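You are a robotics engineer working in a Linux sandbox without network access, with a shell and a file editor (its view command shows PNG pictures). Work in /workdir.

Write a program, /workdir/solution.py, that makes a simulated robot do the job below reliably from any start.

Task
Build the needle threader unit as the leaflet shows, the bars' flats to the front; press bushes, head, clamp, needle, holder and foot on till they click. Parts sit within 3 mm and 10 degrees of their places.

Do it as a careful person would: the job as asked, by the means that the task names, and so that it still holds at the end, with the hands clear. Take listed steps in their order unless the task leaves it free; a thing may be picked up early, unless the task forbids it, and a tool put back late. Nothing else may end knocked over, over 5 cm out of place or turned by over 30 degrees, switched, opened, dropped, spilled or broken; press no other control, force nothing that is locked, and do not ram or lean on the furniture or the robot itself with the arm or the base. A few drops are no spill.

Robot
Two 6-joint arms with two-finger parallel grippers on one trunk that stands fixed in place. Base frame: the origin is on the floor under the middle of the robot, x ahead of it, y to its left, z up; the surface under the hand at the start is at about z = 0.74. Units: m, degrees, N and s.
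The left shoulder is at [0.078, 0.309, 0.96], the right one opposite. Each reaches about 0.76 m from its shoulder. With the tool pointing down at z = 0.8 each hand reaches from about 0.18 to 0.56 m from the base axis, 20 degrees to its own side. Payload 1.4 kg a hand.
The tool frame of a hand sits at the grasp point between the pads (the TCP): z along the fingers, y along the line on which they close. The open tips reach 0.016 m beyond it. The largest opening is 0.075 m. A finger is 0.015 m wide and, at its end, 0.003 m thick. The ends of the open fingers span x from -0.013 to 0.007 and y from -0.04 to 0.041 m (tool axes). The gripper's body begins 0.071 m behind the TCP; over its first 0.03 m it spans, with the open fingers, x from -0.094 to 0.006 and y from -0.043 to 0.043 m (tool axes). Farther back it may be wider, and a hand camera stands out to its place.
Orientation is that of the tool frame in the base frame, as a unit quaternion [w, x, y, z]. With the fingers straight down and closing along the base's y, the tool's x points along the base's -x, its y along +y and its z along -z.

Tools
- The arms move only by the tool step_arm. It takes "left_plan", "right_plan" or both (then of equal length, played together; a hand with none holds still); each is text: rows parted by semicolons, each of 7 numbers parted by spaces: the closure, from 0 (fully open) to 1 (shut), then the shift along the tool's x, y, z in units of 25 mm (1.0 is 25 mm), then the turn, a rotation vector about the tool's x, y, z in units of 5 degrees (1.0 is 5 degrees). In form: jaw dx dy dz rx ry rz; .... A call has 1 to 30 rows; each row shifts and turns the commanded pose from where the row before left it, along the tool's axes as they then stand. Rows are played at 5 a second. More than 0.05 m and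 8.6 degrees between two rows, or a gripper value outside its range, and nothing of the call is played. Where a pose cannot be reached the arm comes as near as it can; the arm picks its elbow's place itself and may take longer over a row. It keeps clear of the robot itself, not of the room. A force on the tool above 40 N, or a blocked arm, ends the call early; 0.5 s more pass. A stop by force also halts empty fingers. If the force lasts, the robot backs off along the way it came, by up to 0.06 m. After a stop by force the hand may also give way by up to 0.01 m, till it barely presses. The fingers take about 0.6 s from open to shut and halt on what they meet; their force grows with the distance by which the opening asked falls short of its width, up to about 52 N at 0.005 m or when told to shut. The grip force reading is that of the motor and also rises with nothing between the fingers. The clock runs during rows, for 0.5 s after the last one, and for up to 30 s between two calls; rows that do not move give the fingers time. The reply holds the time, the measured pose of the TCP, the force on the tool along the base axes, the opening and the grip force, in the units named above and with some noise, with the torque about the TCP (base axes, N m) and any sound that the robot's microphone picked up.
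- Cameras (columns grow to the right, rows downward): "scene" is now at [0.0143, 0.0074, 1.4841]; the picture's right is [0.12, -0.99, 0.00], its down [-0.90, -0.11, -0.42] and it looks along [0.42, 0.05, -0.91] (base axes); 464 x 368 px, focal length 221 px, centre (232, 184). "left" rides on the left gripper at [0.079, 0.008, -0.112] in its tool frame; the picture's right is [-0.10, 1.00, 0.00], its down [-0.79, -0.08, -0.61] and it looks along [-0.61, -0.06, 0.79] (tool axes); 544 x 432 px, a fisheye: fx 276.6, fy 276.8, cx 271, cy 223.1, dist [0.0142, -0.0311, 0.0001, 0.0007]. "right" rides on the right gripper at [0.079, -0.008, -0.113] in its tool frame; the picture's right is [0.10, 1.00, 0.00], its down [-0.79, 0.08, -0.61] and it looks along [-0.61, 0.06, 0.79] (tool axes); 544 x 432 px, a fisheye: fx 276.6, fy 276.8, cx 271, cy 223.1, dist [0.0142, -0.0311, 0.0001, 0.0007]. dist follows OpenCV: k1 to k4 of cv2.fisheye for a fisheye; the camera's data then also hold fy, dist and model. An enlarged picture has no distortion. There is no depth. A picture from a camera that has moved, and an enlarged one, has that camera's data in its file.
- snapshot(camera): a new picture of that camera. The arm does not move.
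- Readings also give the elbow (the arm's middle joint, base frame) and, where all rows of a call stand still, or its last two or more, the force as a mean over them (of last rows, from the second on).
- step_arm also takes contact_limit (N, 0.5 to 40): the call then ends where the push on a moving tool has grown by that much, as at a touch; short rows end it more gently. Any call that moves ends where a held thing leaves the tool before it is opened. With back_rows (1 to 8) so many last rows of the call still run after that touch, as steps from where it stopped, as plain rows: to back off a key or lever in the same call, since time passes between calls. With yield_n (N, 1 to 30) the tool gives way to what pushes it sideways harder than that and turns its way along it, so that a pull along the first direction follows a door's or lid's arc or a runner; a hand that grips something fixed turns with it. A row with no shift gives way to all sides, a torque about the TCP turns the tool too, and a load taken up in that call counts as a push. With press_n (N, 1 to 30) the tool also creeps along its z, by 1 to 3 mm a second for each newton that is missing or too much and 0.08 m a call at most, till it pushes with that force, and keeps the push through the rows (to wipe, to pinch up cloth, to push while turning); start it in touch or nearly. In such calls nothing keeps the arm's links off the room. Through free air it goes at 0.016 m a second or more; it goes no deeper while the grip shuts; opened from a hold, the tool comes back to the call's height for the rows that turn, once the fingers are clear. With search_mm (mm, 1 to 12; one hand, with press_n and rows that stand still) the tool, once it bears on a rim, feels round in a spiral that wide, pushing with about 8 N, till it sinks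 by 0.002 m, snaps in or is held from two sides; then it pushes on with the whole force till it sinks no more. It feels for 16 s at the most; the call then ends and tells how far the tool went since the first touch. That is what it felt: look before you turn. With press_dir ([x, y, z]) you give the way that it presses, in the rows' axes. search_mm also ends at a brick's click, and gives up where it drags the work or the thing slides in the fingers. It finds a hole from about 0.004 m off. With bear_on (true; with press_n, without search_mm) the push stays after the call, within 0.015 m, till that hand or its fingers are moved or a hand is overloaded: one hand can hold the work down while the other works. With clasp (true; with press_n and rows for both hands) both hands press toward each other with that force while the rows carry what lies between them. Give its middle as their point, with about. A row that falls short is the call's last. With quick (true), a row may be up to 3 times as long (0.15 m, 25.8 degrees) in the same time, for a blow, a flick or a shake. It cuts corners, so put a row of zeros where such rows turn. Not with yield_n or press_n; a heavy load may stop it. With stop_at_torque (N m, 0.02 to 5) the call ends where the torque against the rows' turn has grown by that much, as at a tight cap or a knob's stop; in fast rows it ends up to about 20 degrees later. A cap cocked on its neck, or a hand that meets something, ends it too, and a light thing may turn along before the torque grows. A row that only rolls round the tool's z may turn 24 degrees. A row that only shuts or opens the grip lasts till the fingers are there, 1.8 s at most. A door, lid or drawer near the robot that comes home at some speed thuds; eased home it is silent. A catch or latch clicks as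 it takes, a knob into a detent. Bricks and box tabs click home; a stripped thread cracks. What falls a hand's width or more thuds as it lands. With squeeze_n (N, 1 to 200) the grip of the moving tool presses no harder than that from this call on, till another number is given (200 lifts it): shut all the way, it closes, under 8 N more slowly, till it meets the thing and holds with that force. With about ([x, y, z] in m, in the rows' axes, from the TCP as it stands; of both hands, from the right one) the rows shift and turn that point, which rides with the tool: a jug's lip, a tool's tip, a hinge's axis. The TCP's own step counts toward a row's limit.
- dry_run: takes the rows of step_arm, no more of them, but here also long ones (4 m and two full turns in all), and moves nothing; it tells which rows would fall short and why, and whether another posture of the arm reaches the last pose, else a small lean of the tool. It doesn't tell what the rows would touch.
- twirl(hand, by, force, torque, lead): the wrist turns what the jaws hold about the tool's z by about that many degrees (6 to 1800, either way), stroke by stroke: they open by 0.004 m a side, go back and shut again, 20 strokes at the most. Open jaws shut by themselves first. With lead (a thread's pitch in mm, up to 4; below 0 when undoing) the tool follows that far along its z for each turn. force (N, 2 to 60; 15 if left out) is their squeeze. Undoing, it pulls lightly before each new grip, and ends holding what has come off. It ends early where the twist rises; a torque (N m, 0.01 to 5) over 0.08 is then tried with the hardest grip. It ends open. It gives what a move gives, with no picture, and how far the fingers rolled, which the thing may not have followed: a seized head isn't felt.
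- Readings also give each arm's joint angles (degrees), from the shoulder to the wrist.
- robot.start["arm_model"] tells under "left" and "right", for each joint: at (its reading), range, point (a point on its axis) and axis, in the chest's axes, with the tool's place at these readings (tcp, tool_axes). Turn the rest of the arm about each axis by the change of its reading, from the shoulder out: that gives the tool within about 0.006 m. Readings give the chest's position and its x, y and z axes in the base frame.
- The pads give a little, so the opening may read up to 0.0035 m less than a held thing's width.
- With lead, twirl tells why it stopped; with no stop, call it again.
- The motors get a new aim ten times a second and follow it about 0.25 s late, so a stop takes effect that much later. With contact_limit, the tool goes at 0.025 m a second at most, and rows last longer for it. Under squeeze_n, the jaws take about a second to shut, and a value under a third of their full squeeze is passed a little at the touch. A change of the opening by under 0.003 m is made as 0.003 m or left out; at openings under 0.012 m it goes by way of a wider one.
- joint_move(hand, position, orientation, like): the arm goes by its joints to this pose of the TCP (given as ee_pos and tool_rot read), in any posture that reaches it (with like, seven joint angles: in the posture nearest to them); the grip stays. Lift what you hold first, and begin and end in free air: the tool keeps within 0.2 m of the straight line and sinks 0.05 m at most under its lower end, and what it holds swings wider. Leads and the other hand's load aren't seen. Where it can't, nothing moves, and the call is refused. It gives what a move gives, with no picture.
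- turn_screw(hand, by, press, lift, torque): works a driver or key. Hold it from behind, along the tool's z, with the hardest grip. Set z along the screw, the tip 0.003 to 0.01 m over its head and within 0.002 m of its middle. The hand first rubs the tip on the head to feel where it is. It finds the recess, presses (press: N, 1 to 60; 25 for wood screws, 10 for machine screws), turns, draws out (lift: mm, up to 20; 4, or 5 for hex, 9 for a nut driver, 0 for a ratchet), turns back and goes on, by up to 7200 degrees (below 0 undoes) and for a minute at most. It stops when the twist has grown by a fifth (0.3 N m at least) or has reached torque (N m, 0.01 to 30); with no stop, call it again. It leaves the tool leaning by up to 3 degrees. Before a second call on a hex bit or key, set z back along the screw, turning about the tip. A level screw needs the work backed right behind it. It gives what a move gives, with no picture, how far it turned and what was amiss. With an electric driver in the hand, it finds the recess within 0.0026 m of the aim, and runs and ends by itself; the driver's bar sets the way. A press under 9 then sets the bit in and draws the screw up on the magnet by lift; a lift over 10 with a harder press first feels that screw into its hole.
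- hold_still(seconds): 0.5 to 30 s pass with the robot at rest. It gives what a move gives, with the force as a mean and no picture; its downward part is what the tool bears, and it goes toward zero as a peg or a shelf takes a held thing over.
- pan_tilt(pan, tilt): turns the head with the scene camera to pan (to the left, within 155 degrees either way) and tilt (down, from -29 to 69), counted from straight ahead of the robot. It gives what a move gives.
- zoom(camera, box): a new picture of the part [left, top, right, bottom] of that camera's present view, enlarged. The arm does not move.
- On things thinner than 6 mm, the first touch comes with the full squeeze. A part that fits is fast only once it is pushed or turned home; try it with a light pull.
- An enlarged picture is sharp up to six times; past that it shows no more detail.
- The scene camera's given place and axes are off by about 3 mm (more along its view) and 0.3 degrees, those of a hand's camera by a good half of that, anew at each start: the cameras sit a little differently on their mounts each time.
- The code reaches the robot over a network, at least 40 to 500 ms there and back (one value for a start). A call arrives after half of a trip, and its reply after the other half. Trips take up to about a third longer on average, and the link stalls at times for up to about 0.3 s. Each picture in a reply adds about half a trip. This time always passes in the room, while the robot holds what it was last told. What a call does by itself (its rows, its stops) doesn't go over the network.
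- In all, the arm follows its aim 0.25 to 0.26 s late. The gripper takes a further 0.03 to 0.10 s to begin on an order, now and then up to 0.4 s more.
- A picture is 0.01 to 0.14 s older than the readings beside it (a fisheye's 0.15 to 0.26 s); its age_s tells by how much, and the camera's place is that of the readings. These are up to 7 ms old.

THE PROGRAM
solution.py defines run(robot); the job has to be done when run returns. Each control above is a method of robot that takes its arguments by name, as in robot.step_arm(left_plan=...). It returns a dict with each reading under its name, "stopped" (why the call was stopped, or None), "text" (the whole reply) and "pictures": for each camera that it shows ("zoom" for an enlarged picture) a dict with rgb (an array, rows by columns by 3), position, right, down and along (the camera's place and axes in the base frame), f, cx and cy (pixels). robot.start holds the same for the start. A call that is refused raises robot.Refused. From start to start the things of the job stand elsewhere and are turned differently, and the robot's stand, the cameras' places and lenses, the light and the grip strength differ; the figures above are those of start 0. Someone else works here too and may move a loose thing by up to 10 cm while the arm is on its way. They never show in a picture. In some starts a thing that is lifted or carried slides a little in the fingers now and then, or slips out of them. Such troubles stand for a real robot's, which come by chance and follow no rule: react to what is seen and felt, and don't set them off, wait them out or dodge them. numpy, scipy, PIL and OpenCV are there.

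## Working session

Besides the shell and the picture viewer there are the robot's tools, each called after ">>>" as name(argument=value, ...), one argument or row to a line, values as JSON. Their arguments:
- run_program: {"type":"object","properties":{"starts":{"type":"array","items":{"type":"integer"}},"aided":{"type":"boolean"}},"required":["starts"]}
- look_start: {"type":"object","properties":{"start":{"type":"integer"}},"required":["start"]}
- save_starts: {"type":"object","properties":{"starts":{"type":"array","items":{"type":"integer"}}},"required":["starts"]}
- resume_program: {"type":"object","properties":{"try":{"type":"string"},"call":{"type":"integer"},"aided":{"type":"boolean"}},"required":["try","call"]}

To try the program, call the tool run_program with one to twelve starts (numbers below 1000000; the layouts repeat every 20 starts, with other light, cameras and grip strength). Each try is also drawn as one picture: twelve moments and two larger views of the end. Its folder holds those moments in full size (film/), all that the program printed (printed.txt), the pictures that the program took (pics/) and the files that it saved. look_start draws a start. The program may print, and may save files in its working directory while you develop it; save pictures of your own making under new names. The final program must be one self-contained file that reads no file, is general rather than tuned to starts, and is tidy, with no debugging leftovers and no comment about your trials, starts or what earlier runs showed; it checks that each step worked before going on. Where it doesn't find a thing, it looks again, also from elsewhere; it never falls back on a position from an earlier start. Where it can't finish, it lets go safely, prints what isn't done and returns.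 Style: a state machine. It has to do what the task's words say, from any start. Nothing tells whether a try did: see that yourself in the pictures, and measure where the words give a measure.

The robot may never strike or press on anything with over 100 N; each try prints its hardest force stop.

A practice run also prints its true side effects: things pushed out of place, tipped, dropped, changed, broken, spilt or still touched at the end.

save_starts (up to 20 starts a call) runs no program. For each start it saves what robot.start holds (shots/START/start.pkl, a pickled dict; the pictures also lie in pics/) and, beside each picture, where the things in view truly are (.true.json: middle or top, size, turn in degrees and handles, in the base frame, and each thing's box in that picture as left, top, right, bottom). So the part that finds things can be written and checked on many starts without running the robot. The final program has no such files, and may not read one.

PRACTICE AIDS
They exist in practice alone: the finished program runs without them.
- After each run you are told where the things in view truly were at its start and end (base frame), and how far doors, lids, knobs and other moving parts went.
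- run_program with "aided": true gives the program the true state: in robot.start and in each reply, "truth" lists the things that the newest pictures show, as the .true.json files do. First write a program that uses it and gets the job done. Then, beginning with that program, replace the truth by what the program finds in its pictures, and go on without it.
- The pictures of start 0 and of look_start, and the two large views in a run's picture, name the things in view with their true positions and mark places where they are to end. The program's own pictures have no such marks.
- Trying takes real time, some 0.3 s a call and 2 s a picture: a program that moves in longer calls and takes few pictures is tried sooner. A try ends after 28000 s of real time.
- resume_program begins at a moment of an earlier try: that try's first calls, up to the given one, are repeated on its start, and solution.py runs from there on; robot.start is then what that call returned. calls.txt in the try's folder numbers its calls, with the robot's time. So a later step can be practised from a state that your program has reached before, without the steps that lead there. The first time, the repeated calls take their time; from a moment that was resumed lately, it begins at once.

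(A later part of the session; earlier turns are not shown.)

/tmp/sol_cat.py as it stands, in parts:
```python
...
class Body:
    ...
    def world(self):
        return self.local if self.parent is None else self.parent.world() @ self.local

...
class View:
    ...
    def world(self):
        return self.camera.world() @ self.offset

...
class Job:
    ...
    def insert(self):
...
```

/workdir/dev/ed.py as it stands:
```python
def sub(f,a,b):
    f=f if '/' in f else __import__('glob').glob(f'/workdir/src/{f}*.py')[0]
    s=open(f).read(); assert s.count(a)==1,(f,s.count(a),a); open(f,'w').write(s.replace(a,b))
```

```bash
cd /workdir && sed -n 231,460p src/s8*.py; cat dev/harness.py dev/full.py dev/build.sh
```

```text
                return self.plan
        self.tries, self.vacant = self.tries + 5, []
        return self.search

    def plan(self):
        part = self.part
        if self.spent():
            return self.finish
        stations = plan_move(self.bench, self.hands, part)
        if stations is None:
            return self.miss_part
        self.pick, self.place = stations
        if part.parent is self.bench.named[part.onto]:
            self.pick = self.place
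            part.local = part.local if part.yaws else pose(part.local[:3, 3])
        self.hand, self.misses = self.pick.hand, 0
        return self.approach

    def miss_part(self):
        """The part is not to be had where it was taken to be."""
        self.vacant.append(self.part.world()[:3, 3])
        return self.search

    # states: picking it up

    def approach(self):
        hand, part = self.hand, self.part
        self.park(self.hands[hand is self.hands[0]])
        hand.jump(hand.q)
        self.go(hand, self.pick.backed(part.world() @ self.pick.grip), self.pick.opening)
        self.look(hand, but=part if part.parent is None else None)
        return self.identify if part.parent is None else self.grasp if self.see_part() else self.miss_part

    def identify(self):
        """A close look at a loose part, which may be gone, or lie otherwise than it seemed from afar."""
        part, planned = self.part, self.part.local
        middle = carry(planned, sum(part.shape.bounds) / 2)
        view = self.look(self.hand, middle, 180, but=part).views[0]
        if self.bench.match(part, view, middle, 14, self.hand.screens) < 1.5 * part.proof:
            part.put(None, planned)
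            return self.miss_part
        found = part.local
        if not part.yaws and found[:3, 2] @ planned[:3, 2] > 0.9:
            found = pose(found[:3, 3], turn(np.cross(planned[:3, 2], found[:3, 2])) @ planned[:3, :3])
        part.put(None, found)
        if not self.see_part():
            return self.miss_part
        change = step_between(planned, part.local) / np.repeat([2, 8 * DEG], 3)
        return self.grasp if np.abs(change).max() < min(1 + self.tries / 4, 3) else self.plan

    def grasp(self):
        hand, part, pick = self.hand, self.part, self.pick
        point, near = carry(inverse(pick.grip), part.grip), pick.backed(part.world() @ pick.grip, 14)
        hand.slide(near)
        hand.settle(near, point, 2 * np.eye(3), 4)
        hand.slide(part.world() @ pick.grip, 3)
        for attempt in range(3):
            off = hand.settle(part.world() @ pick.grip, point, pick.slack() * (1 if attempt else 1.4), 2.5 if part.yaws else 8)
            if attempt and off < 2:
                break
            if not self.see_part():
                raise Interrupted(f'the {part.name} is not between the fingers')
        hand.grip(part.squeeze)
        if not pick.fits(hand.gap):
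            part.known = part.known and not part.faint
            self.vacant += [part.world()[:3, 3]] * part.faint
            raise Interrupted(f'the fingers closed to {hand.gap:.1f} mm')
        part.cov = part.cov + (lying_spread(part.local, 0.7, 2) if part.parent is None else spread(0, [0, 0, part.roll]))
        self.look(hand, carry(part.world(), part.grip), 160, [part])
        part.attach(hand.tool, part.cov + spread(0.2, 0.5))
        self.grip, self.hold, self.width = pick.grip, (part.local, part.cov), hand.gap
        return self.insert if pick is self.place and self.releases % 3 else self.lift

    def lift(self):
        """Raises the part clear of its stand or its seat."""
        rise = max([8] + [station.place[2, 3] + station.rise + 3 - self.part.world()[2, 3] for station in self.stations_below()])
        self.hand.slide(raised(self.hand.tool.local, rise), 4, free=False)
        return self.carry

    # states: fitting it, or setting it down

    def carry(self):
        hand = self.hand
        self.go(hand, self.target(self.place.gate + 14))
        shown = max(self.see_held(whole=True), self.see_held())
        return self.align if self.holding() and (hand.gap > 0.2 or shown > 0.1) else self.search

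    def align(self):
        """Brings the part to a few mm short of the gate, on the arc along which the shoulder alone will lower it."""
        hand, part = self.hand, self.part
        for attempt in range(4):
            goal, point = self.target(self.place.gate), part.local[:3, 3]
            way = unit(hand.miss(goal, point)[1][:3, 1])
            goal = pose(-HOVER * way) @ goal
            if attempt == 0:
                hand.slide(pose(-way) @ goal, 3)
            if hand.settle(goal, point, 0.5 * np.eye(3) + 1.6 * np.outer(way, way), 2.5 if part.yaws else 30) < 2 and attempt:
                break
            self.see_held()
        return self.engage

    def pressed(self):
        return self.place.fitting and self.part.press

    def engage(self):
        if self.coax(self.place.gate - 2.5):
            return self.insert
        if self.pressed() and self.depth() < self.place.gate - 1.2:
            return self.press
        self.feel_rim()
        return self.back_off

    def insert(self):
        while self.depth() > 0.8:
            before = self.depth()
            self.hand.slide(self.target(max(before - 15, -1)), 3, free=False)
            if before - self.depth() < min(4, before / 3):
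                if self.depth() < 3.5:
                    break
                if not self.coax(self.depth() - 2):
                    return self.press if self.pressed() else self.release if self.depth() < self.place.gate - 8 else self.back_off
        return self.press if self.pressed() else self.release

    def press(self):
        """Pushes straight down, harder by steps. The click often comes only as the fingers open."""
        hand, part = self.hand, self.part
        base, push = hand.q, part.press + min(2 * (self.misses + self.releases), 4)
        try:
            for shares in (0.25, 0.25, 0.5, 0.5), (0.65, 0.75, 0.75, 0.75, 0.5), (0.7, 0.85, 1, 1, 1, 1, 0.75, 0.5):
                if hand.clicks <= 0:
                    hand.play([base + hand.pushing(part.local[:3, 3], share * push) for share in shares])
            hand.play([(hand.aim + hand.q) / 2, hand.q, hand.q])
        except Interrupted as stop:
            print(f'the push on the {part.name} ended: {stop}')
        if hand.clicks <= 0:
            self.see_held()
        return self.release if hand.clicks > 0 or self.depth() < 0.55 * part.gate else self.back_off

    def back_off(self):
        """Starts the fitting afresh; after too many misses the part goes back, to be gripped anew."""
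        self.misses += 1
        if self.misses == MISSES:
            self.part.failures += [self.pick.tool, self.place.tool]
            self.pick, self.place = self.place, self.pick
        if self.misses == 2 * MISSES and self.place in self.stations_below():
            self.hand.slide(self.target(0), 3, free=False)
        return self.lift if self.misses < 2 * MISSES else self.release

    def release(self):
        hand, part = self.hand, self.part
        hand.open_to(self.place.opening)
        if self.place.fitting:
            self.releases += 1
            part.put(None, pose(self.spot(), upright(part.world())[:3, :3]))
            part.attach(self.bench.named[part.onto], spread([0.3, 0.3, 2], [1, 1, 3]))
        else:
            part.put(None, settled(part, part.world()))
        hand.slide(self.place.backed(hand.tool.local))
        return self.check if self.place.fitting else self.search if part.home and self.misses >= MISSES else self.plan

    def check(self):
        """A push fit has to have clicked, and any other part to be seen at its seat."""
        hand, part = self.hand, self.part
        seated, top = part.local, carry(part.world(), (0, 0, part.shape.bounds[1][2]))
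        for height in (0, 0, part.gate / 2):
            part.local, part.cov = stepped(seated, np.r_[height * UP, 0, 0, 0]), spread([0.3, 0.3, 2 + height / 1.5], [1, 1, 3])
            if seen := self.shows(self.look(hand, [top + height * UP, self.landmark()], 130, [part])):
                break
        offset = step_between(seated, part.local)
        down = seen and offset[2] < (5 if part.faint else 2.5)
        if part.press and hand.clicks <= 0 and down and self.releases > 4:
            self.silent.append(part.name)
        elif not (hand.clicks > 0 if part.press else down):
            return self.plan if seen else self.search
        part.local, part.done, part.weight = stepped(seated, offset * [0, 0, 0, 0, 0, 1]), True, part.idle_weight
        if hand.clicks < 0:
            self.bench.push_fit_under(part).done = False
        return self.choose

    # states: troubles and the end

    def recover(self):
        """Works out from the fingers where an interrupted step has left the part."""
        hand, part = self.hand, self.part
        if hand is None:
            return self.search
        hand.wait(0.5)
        if part.parent is hand.tool:
            if self.holding():
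                self.misses = self.misses if self.place.fitting else max(self.misses, MISSES - 2)
                return self.back_off
            if self.place in self.stations_below() and self.depth() < self.place.gate:
                return self.release
            part.parent, part.known = None, False
        part.failures.append(self.pick.tool)
        for station in {self.pick, self.place}:
            if np.linalg.norm((hand.tool.local - station.tool)[:3, 3]) < 30:
                hand.open_to(station.opening)
                hand.slide(station.backed(hand.tool.local))
        return self.plan if part.known else self.search

    def finish(self):
        for hand in self.hands:
            self.park(hand)
        return self.report

    def report(self):
        missing = [part.name for part in self.bench.parts if not part.done]
        if self.silent:
            print('In place, but not heard to click: ' + ', '.join(self.silent))
        print('Not done: ' + ', '.join(missing) if missing else 'All parts are fitted.')


def sliding_spread(held):
    """The covariance, in its own axes, of a part that may slide and swivel between the pads; held is its pose in the tool's axes."""
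    back = held[:3, :3].T
    shift = np.block([[back, back @ np.cross(np.eye(3), held[:3, 3] - [0, 0, 10]).T], [np.zeros((3, 3)), back]])
    return shift @ spread([2, 0.1, 2], [0.3, 4, 0.3]) @ shift.T + spread([0, 0, 3.5], 0)


def run(robot):
    Job(robot).run()
import sys,os,traceback,copy
sys.path.insert(0,'/workdir/dev')
import ld
from ld import *
class Spy:
    def __init__(s,robot,n=0): s.r=robot; s.n=n; s.t=robot.start['time']; s.start=robot.start; s.Refused=robot.Refused; s.truth={}
    def __getattr__(s,name):
        f=getattr(s.r,name)
        def call(**k):
            s.n+=1; r=f(**k); s.t=r.get('time',s.t)
            tx=r.get('text','')
            if r.get('truth'): s.truth=r['truth']
            if 'left_ft_torque' in r: s.last=r
            extra=[l for l in tx.split('\n') if not l.startswith(('time','left_','right_','chest','head pan'))] if name in('step_arm','hold_still','joint_move') else []
            ex=' | '.join(extra).strip()
            if r.get('stopped') or any(w in tx.lower() for w in ('click','thud','sound','heard','slip','left the')): log('   !!',name,r.get('stopped'),ex[:300])
            RAW.write(f'{s.n} {name} {str(k)[-160:]}\n   {ex[:300]}\n')
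            return r
        return call
class P(pickle.Pickler):
    def persistent_id(s,o): return 'robot' if isinstance(o,Spy) else 'none' if isinstance(o,Shape) or (isinstance(o,np.ndarray) and o.size>100000) else None
class U(pickle.Unpickler):
    def persistent_load(s,i): return SPY if i=='robot' else None
    def find_class(s,m,n): return getattr(ld,n) if m=='ld' else super().find_class(m,n)
def log(*a): print(f'{SPY.n:4d} {SPY.t:6.1f}',*a,file=OUT,flush=True)
def deg(s): return np.asarray(s)/np.repeat([1,DEG],3)
NAMES={'shaft':'threader shaft','lever':'threader lever','rear bush':'bronze bush','front bush':'bronze bush','head':'threader head','clamp':'needle clamp','needle':'machine needle','holder':'foot holder','foot':'zigzag foot','frame':'head frame'}
SAID={}
def truth(job):
    T=SPY.truth; SPY.truth={}
    if isinstance(T,dict): T=[t for v in T.values() for t in (v if isinstance(v,list) else [v])]
    for p in [job.bench.frame]+job.bench.parts:
        c=[t for t in T if t['name']==NAMES.get(p.name,p.name)]
        if not c or not getattr(p,'known',True): continue
        W=p.world(); m=carry(W,(p.shape.bounds[0]+p.shape.bounds[1])/2)
        t=min(c,key=lambda t:np.linalg.norm(np.array(t['centre'])*1000-m)); e=np.array(t['centre'])*1000-m
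        if p is job.bench.frame and (SPY.n>20 or 'off' in SAID): SAID.setdefault('off',e)
        if 'off' not in SAID: return
        e=e-SAID['off']
        far=np.linalg.norm(e)>3.5 and len(c)>=1+('bush' in p.name) and np.linalg.norm(e-SAID.get(p.name,0))>2
        if far: SAID[p.name]=e
        if p is job.part or far: log('      MOVED' if far else '      true',p.name,e.round(1),'yaw %.0f/%.0f tilt %s/%.0f'%(t['yaw']+90,np.degrees(np.arctan2(W[1,0],W[0,0])),t.get('tilt'),np.degrees(np.arccos(min(W[2,2],1)))),np.array(t['centre'])*1000 if far else '')
def upgrade(job):
    b=job.bench; nb=Bench(SPY)
    fresh=Job(type('R',(),dict(start=pickle.load(open('/workdir/shots/0/start.pkl','rb')))))
    for old,new in zip([job,b]+job.hands,[fresh,nb]+fresh.hands):
        for k,v in vars(new).items(): vars(old).setdefault(k,v)
    for p,n in zip(b.parts,nb.parts):
        for k,v in vars(n).items():
            if k not in('local','parent','cov','known','done','weight') and (k not in vars(p) or k in('home','seat','onto','gate','grip','width','yaws','lift','press','shape','squeeze','proof')): setattr(p,k,v)
        if p.done and p.parent is b.frame and p.onto!='frame':
            p.attach(b.named[p.onto],p.cov); p.weight=p.idle_weight
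    for k in('board','stands','frame','room','plate'): getattr(b,k).shape=getattr(nb,k).shape
    for p in b.parts:
        if p.cov is None and p.parent is b.board: p.put(b.board,p.local) if p.known else None
    b.frame.seat=np.eye(4); b.rods=[b.named[r.name] for r in nb.rods]
    for h in job.hands:
        for f,sg in zip(h.fingers,(1,-1)): f.shape=finger_shape(sg)
        h.tool.shape=palm_shape(h.side); h.screens[2].shape=Shape(h.tool.shape.solids[0])
def main(robot,resume=None,stop=None,verbose=True,patch=None):
    global SPY,OUT,RAW
    OUT=open('log.txt','w'); RAW=open('raw.txt','w'); SPY=Spy(robot); os.makedirs('ov',exist_ok=True); os.makedirs('ck',exist_ok=True)
    open('cat.py','w').write(ld.SRC)
    solve=Fit.solve
    def solve2(f,loose=()):
        t0=time.time(); pre=[(b.local,b.cov) for b in f.free+list(loose)]; solve(f,loose)
        v=f.views[0]; inn=[(b.name[:9],deg(step_between(p,b.local)).round(1).tolist()[(3 if b in loose else 0):]) for b,(p,c) in zip(f.free,pre)]
        job=JOB[0]; sp=''
        if job.part is not None and job.part in f.bodies: sp='part %.2f/%d'%f.support([job.part])
        if len(f.bodies)==1: log('      alt',sp,inn[0][1]); return
        log('   fit','W' if v.dist is not None else 'Z','all %.2f/%d'%f.support(f.bodies),sp,*[f'{n} {x}' for n,x in inn])
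        truth(job)
        Image.fromarray(overlay(v,f.bodies,f.obstacles,dot=0.7)).save(f'ov/{SPY.n:04d}.jpg',quality=88)
    Fit.solve=solve2
    ose=Hand.settle
    def se(h,goal,point,*a):
        e=deg(h.miss(goal,point)[0]); n=SPY.n; r=ose(h,goal,point,*a); log('   settle',e.round(1),'%d ->'%(SPY.n-n),deg(h.miss(goal,point)[0]).round(1)); return r
    Hand.settle=se
    onu=Hand.nudge
    def nu(h,c):
        q=h.q; onu(h,c); log('      nudge',c/DEG,(h.q-q)/DEG)
    Hand.nudge=nu
    owi=Hand.wiggle
    def wi(h,r):
        d=JOB[0].depth(); T=h.tool.local; owi(h,r); log('   wiggle',r,'depth %.1f -> %.1f'%(d,JOB[0].depth()),h.tool.local[:3,3]-T[:3,3],'F',h.force)
    Hand.wiggle=wi
    osl=Hand.slide
    def sl(h,goal,*a,**k):
        d=np.linalg.norm(goal[:3,3]-h.tool.local[:3,3]); osl(h,goal,*a,**k); log('   slide %.0f'%d,'miss',deg(h.miss(goal,np.zeros(3))[0]),'F',h.force,'gap %.1f'%h.gap)
    Hand.slide=sl
    opl=Hand.play; DATA=open('plays.pkl','wb')
    def pl(h,aims,**k):
        a0,q0,t0=h.aim.copy(),h.q.copy(),SPY.t
        try:
            opl(h,aims,**k)
            if NOW[0] in('press','engage') and sys._getframe(1).f_code.co_name!='wiggle':
                j=JOB[0]; W=j.part.world(); log('     push depth %.1f'%j.depth(),'xy',(W[:3,3]-j.bench.seat_place(j.part))[:2].round(1),'tilt',(W[:2,2]/DEG).round(1),'M',np.array(SPY.last[h.name+'_ft_torque']),'F',h.force)
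        finally: pickle.dump(dict(side=h.side,a0=a0,q0=q0,aims=np.array(aims),q=h.q.copy(),t0=t0,t=SPY.t,state=NOW[0],by=sys._getframe(1).f_code.co_name,F=h.force,n=SPY.n),DATA); DATA.flush()
    Hand.play=pl
    if resume:
        job,state,n=U(open(resume,'rb')).load(); SPY.n=n; upgrade(job)
    else: job,state=Job(SPY),'survey'
    JOB[:]=[job]
    class Stop(BaseException): pass
    names=[n for n in Job.__dict__ if n in STATES]
    for nm in names:
        def wrap(nm,old):
            def f(j):
                if nm in CHECK: OUT.write(f'# real {time.time()-T0:.0f}\n'); P(open(f'ck/{SPY.n:04d}_{nm}_{(j.part.name if j.part else "").replace(" ","_")}.pkl','wb')).dump((j,nm,SPY.n))
                if stop and stop(j,nm): raise Stop()
                info=''; NOW[0]=nm
                if nm=='approach':
                    g=lambda T:(round(np.degrees(np.arctan2(-T[0,1],T[1,1]))),round(np.degrees(np.arccos(min(-T[2,2],1)))))
                    info=f'{j.hand.name} {g(j.pick.tool)} {g(j.place.tool)} at {j.part.world()[:3,3].round()}'
                elif nm in('lift','carry','align','engage','insert','press','release','back_off'):
                    W=inverse(j.bench.frame.world())@j.part.world()
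                    info=f'gap {j.hand.gap:.1f} off {W[:3,3]-j.part.seat[:3,3]} tilt {W[:2,2]/DEG} yaw {np.degrees(np.arctan2(W[1,0],W[0,0])):.1f}'
                    if nm in('lift','align'): info+=f' hold {deg(step_between(inverse(j.pick.grip),j.part.local))}'
                log(nm.upper(),j.part.name if j.part else '',info)
                try: return old(j)
                except (Interrupted,SPY.Refused) as e: log('   TROUBLE',e); raise
            f.__name__=nm
            return f
        setattr(Job,nm,wrap(nm,getattr(Job,nm)))
    if patch: patch(job)
    try: job.run(getattr(job,state))
    except Stop: log('stopped by harness')
    except Exception: log(traceback.format_exc()); print(traceback.format_exc()[-600:])
T0=time.time(); JOB=[]; NOW=['']
STATES='survey choose search plan approach grasp lift carry align engage insert press release check recover finish report identify miss_part back_off'.split()
CHECK=('choose','plan','grasp','carry','align','press','search','recover')
import sys; sys.path.insert(0,'/workdir/dev')
import harness
def run(robot):
    harness.main(robot)
#!/bin/sh
cat /workdir/src/s[0-9]*.py > /workdir/solution.py
```

```bash
cd /workdir && cat /tmp/r1.txt; ps aux | grep routetest | head; cp dev/full.py solution.py; cat dev/summ.py; cat dev/ld.py
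```

```text
13:0 148s relay(fo)
19:1 57s
3:2 111s
0:3 97s
1:4 79s
2:5 58s
4:6 49s
agent    11263  0.0  0.0   4320  2636 ?        S    08:34   0:00 grep routetest
#!/usr/bin/env python3
# one line per part: hand, calls, nudges, states of note, true error at align and after release
import sys,re,glob
short=len(sys.argv)>2
for f in sorted(glob.glob(f'/workdir/runs/{sys.argv[1]}*/log.txt')):
    rows=[]; cur=None; state=''; real=''
    for l in open(f):
        if l.startswith('# real'): real=l.split()[-1]
        m=re.match(r' *(\d+) +[\d.]+ +(.*)',l)
        if not m:
            if 'Error' in l and cur: cur['notes'].append(l.strip()[:60])
            continue
        n,t=int(m.group(1)),m.group(2); w=t.split()[0]
        if w=='CHOOSE' or cur is None: cur=dict(n=n,name='-',hand='',nud=0,notes=[],tr='',end=n,low=1); rows.append(cur)
        cur['end']=n
        if w.isupper() and w not in('MOVED','TROUBLE','LOST'): state=w
        if w=='APPROACH':
            g=re.match(r'APPROACH (.*) (left|right) \((\S+), (\S+)\) \((\S+), (\S+)\)',t); cur['name']=g.group(1); cur['hand']+=f'{g.group(2)[0]}{g.group(3)}>{g.group(5)}/{g.group(6)} '
        elif w=='nudge': cur['nud']+=1
        elif w in('BACK_OFF','RECOVER','MISS_PART','LOST') or w=='SEARCH' and len(rows)>2: cur['notes'].append(f'{w.lower()}@{n}')
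        elif w=='TROUBLE': cur['notes'].append('T:'+t[8:50])
        elif w=='fit' and float(t.split()[3].split('/')[0])<0.3 and n>25: cur['notes'].append(f'low@{n}')
        elif w=='RELEASE': cur['rel']=cur.get('rel',0)+1; cur['notes']+=[f'rel@{n}']*(cur['rel']>1)
        elif w=='wiggle': cur['notes'].append('w')
        elif w=='!!' and 'heard' in t: cur['notes'].append('<'+t.split('heard:')[1].split('|')[0].strip()[:14]+'>')
        elif w=='!!' and 'out of reach' in t: cur['notes'].append(f'OOR@{n}')
        elif w in('true','MOVED') and state in('CARRY','ALIGN') and cur['name'] in t: cur['tr']=re.sub(r' +',' ',re.search(r'\[.*?\]',t).group(0))
    print(f.split('/')[3],'calls',rows[-1]['end'],'real',real)
    for r in rows[1:]:
        plain=[x for x in r['notes'] if x not in('w','<snap>')]
        if not short or plain or r['end']-r['n']>75: print(f"  {r['n']:4d} {r['name'][:12]:12s} {r['hand']} c{r['end']-r['n']} n{r['nud']} {'' if short else r['tr']} {' '.join(r['notes'])}"[:260])
import glob,pickle,json,time,sys
from PIL import Image, ImageDraw
SRC=''.join(open(f).read() for f in sorted(glob.glob('/workdir/src/s[0-9]*.py')))
open('/tmp/sol_cat.py','w').write(SRC)
exec(compile(SRC,'/tmp/sol_cat.py','exec'))
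np.set_printoptions(precision=2,suppress=True,linewidth=200)
def overlay(view,bodies,obst=None,scale=1,dot=0,col=None,gain=1):
    im=cv2.resize(np.clip(view.rgb*float(gain),0,255).astype(np.uint8),None,fx=scale,fy=scale,interpolation=cv2.INTER_CUBIC)
    s=view.samples(bodies,bodies if obst is None else obst)
    if len(s['owner']):
        u=view.project(s['points'])
        pl,st=view.edges_across(*view.linearise(s['points'],s['along'],[],[])[:2],4)
        hit=(st*(np.abs(pl)<1.25)).sum(1)>0.3
        for p,h in zip(u*scale-0.5,hit):
            c=col or ((0,255,0) if h else (255,0,0))
            if dot: cv2.circle(im,(int(p[0]*16),int(p[1]*16)),int(dot*16),c,-1,cv2.LINE_AA,4)
            else: im[int(round(p[1])),int(round(p[0]))]=c
    return im
def tile(ims,cols,path,labels=None):
    H=max(i.shape[0] for i in ims);W=max(i.shape[1] for i in ims)
    M=np.zeros((H*((len(ims)+cols-1)//cols),W*cols,3),np.uint8)
    for k,i in enumerate(ims):
        y,x=(k//cols)*H,(k%cols)*W; M[y:y+i.shape[0],x:x+i.shape[1]]=i
        cv2.putText(M,str(labels[k] if labels else k),(x+3,y+14),0,0.5,(255,0,255),1,cv2.LINE_AA)
    Image.fromarray(M).save(path)
def kit_bodies(place,shapes=None):
    S=shapes or make_shapes(); kit=Body('kit',pose(place))
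    return kit,[Body(n,pose(HOMES.get(n,(0,0,0))),kit,s) for n,s in S.items() if n in HOMES or n in('mat','frame','stands')]
def group_views(g,sel=None):
    C=camera_pose(g['pics'][0][1]); tool=Body('h',C@pose((0,0,130))); cam=Body('c',pose((0,0,-130)),tool); tool.cov=spread(6,3.5)
    return tool,cam,[View(c,cam,inverse(C)@camera_pose(c)) for n,c in g['pics']]
def tri(obs):
    A=0;b=0
    for v,u in obs:
        d=v.rays(np.array([u],float))[0]; M=np.eye(3)-np.outer(d,d); A=A+M; b=b+M@v.world()[:3,3]
    X=np.linalg.solve(A,b); return X,max(np.linalg.norm(v.project(X)-u) for v,u in obs)
def tool_pose(st,side):
    q=st[side+'_tool_rot']; return pose(np.array(st[side+'_ee_pos'])*1000,Rotation.from_quat([*q[1:],q[0]]).as_matrix())
```

```bash
cd /workdir && cat > /tmp/e.py <<'EOF'
import sys; sys.path.insert(0,'dev')
from ed import sub
sub('s8', """            part.known = part.known and not part.faint
            self.vacant += [part.world()[:3, 3]] * part.faint
""", """            if part.faint:
                part.known = False
                self.vacant.append(part.world()[:3, 3])
""")
EOF
python3 /tmp/e.py && python3 -c "
import sys; sys.path.insert(0,'dev'); import ld; print('ok')"
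```

```text
ok
```

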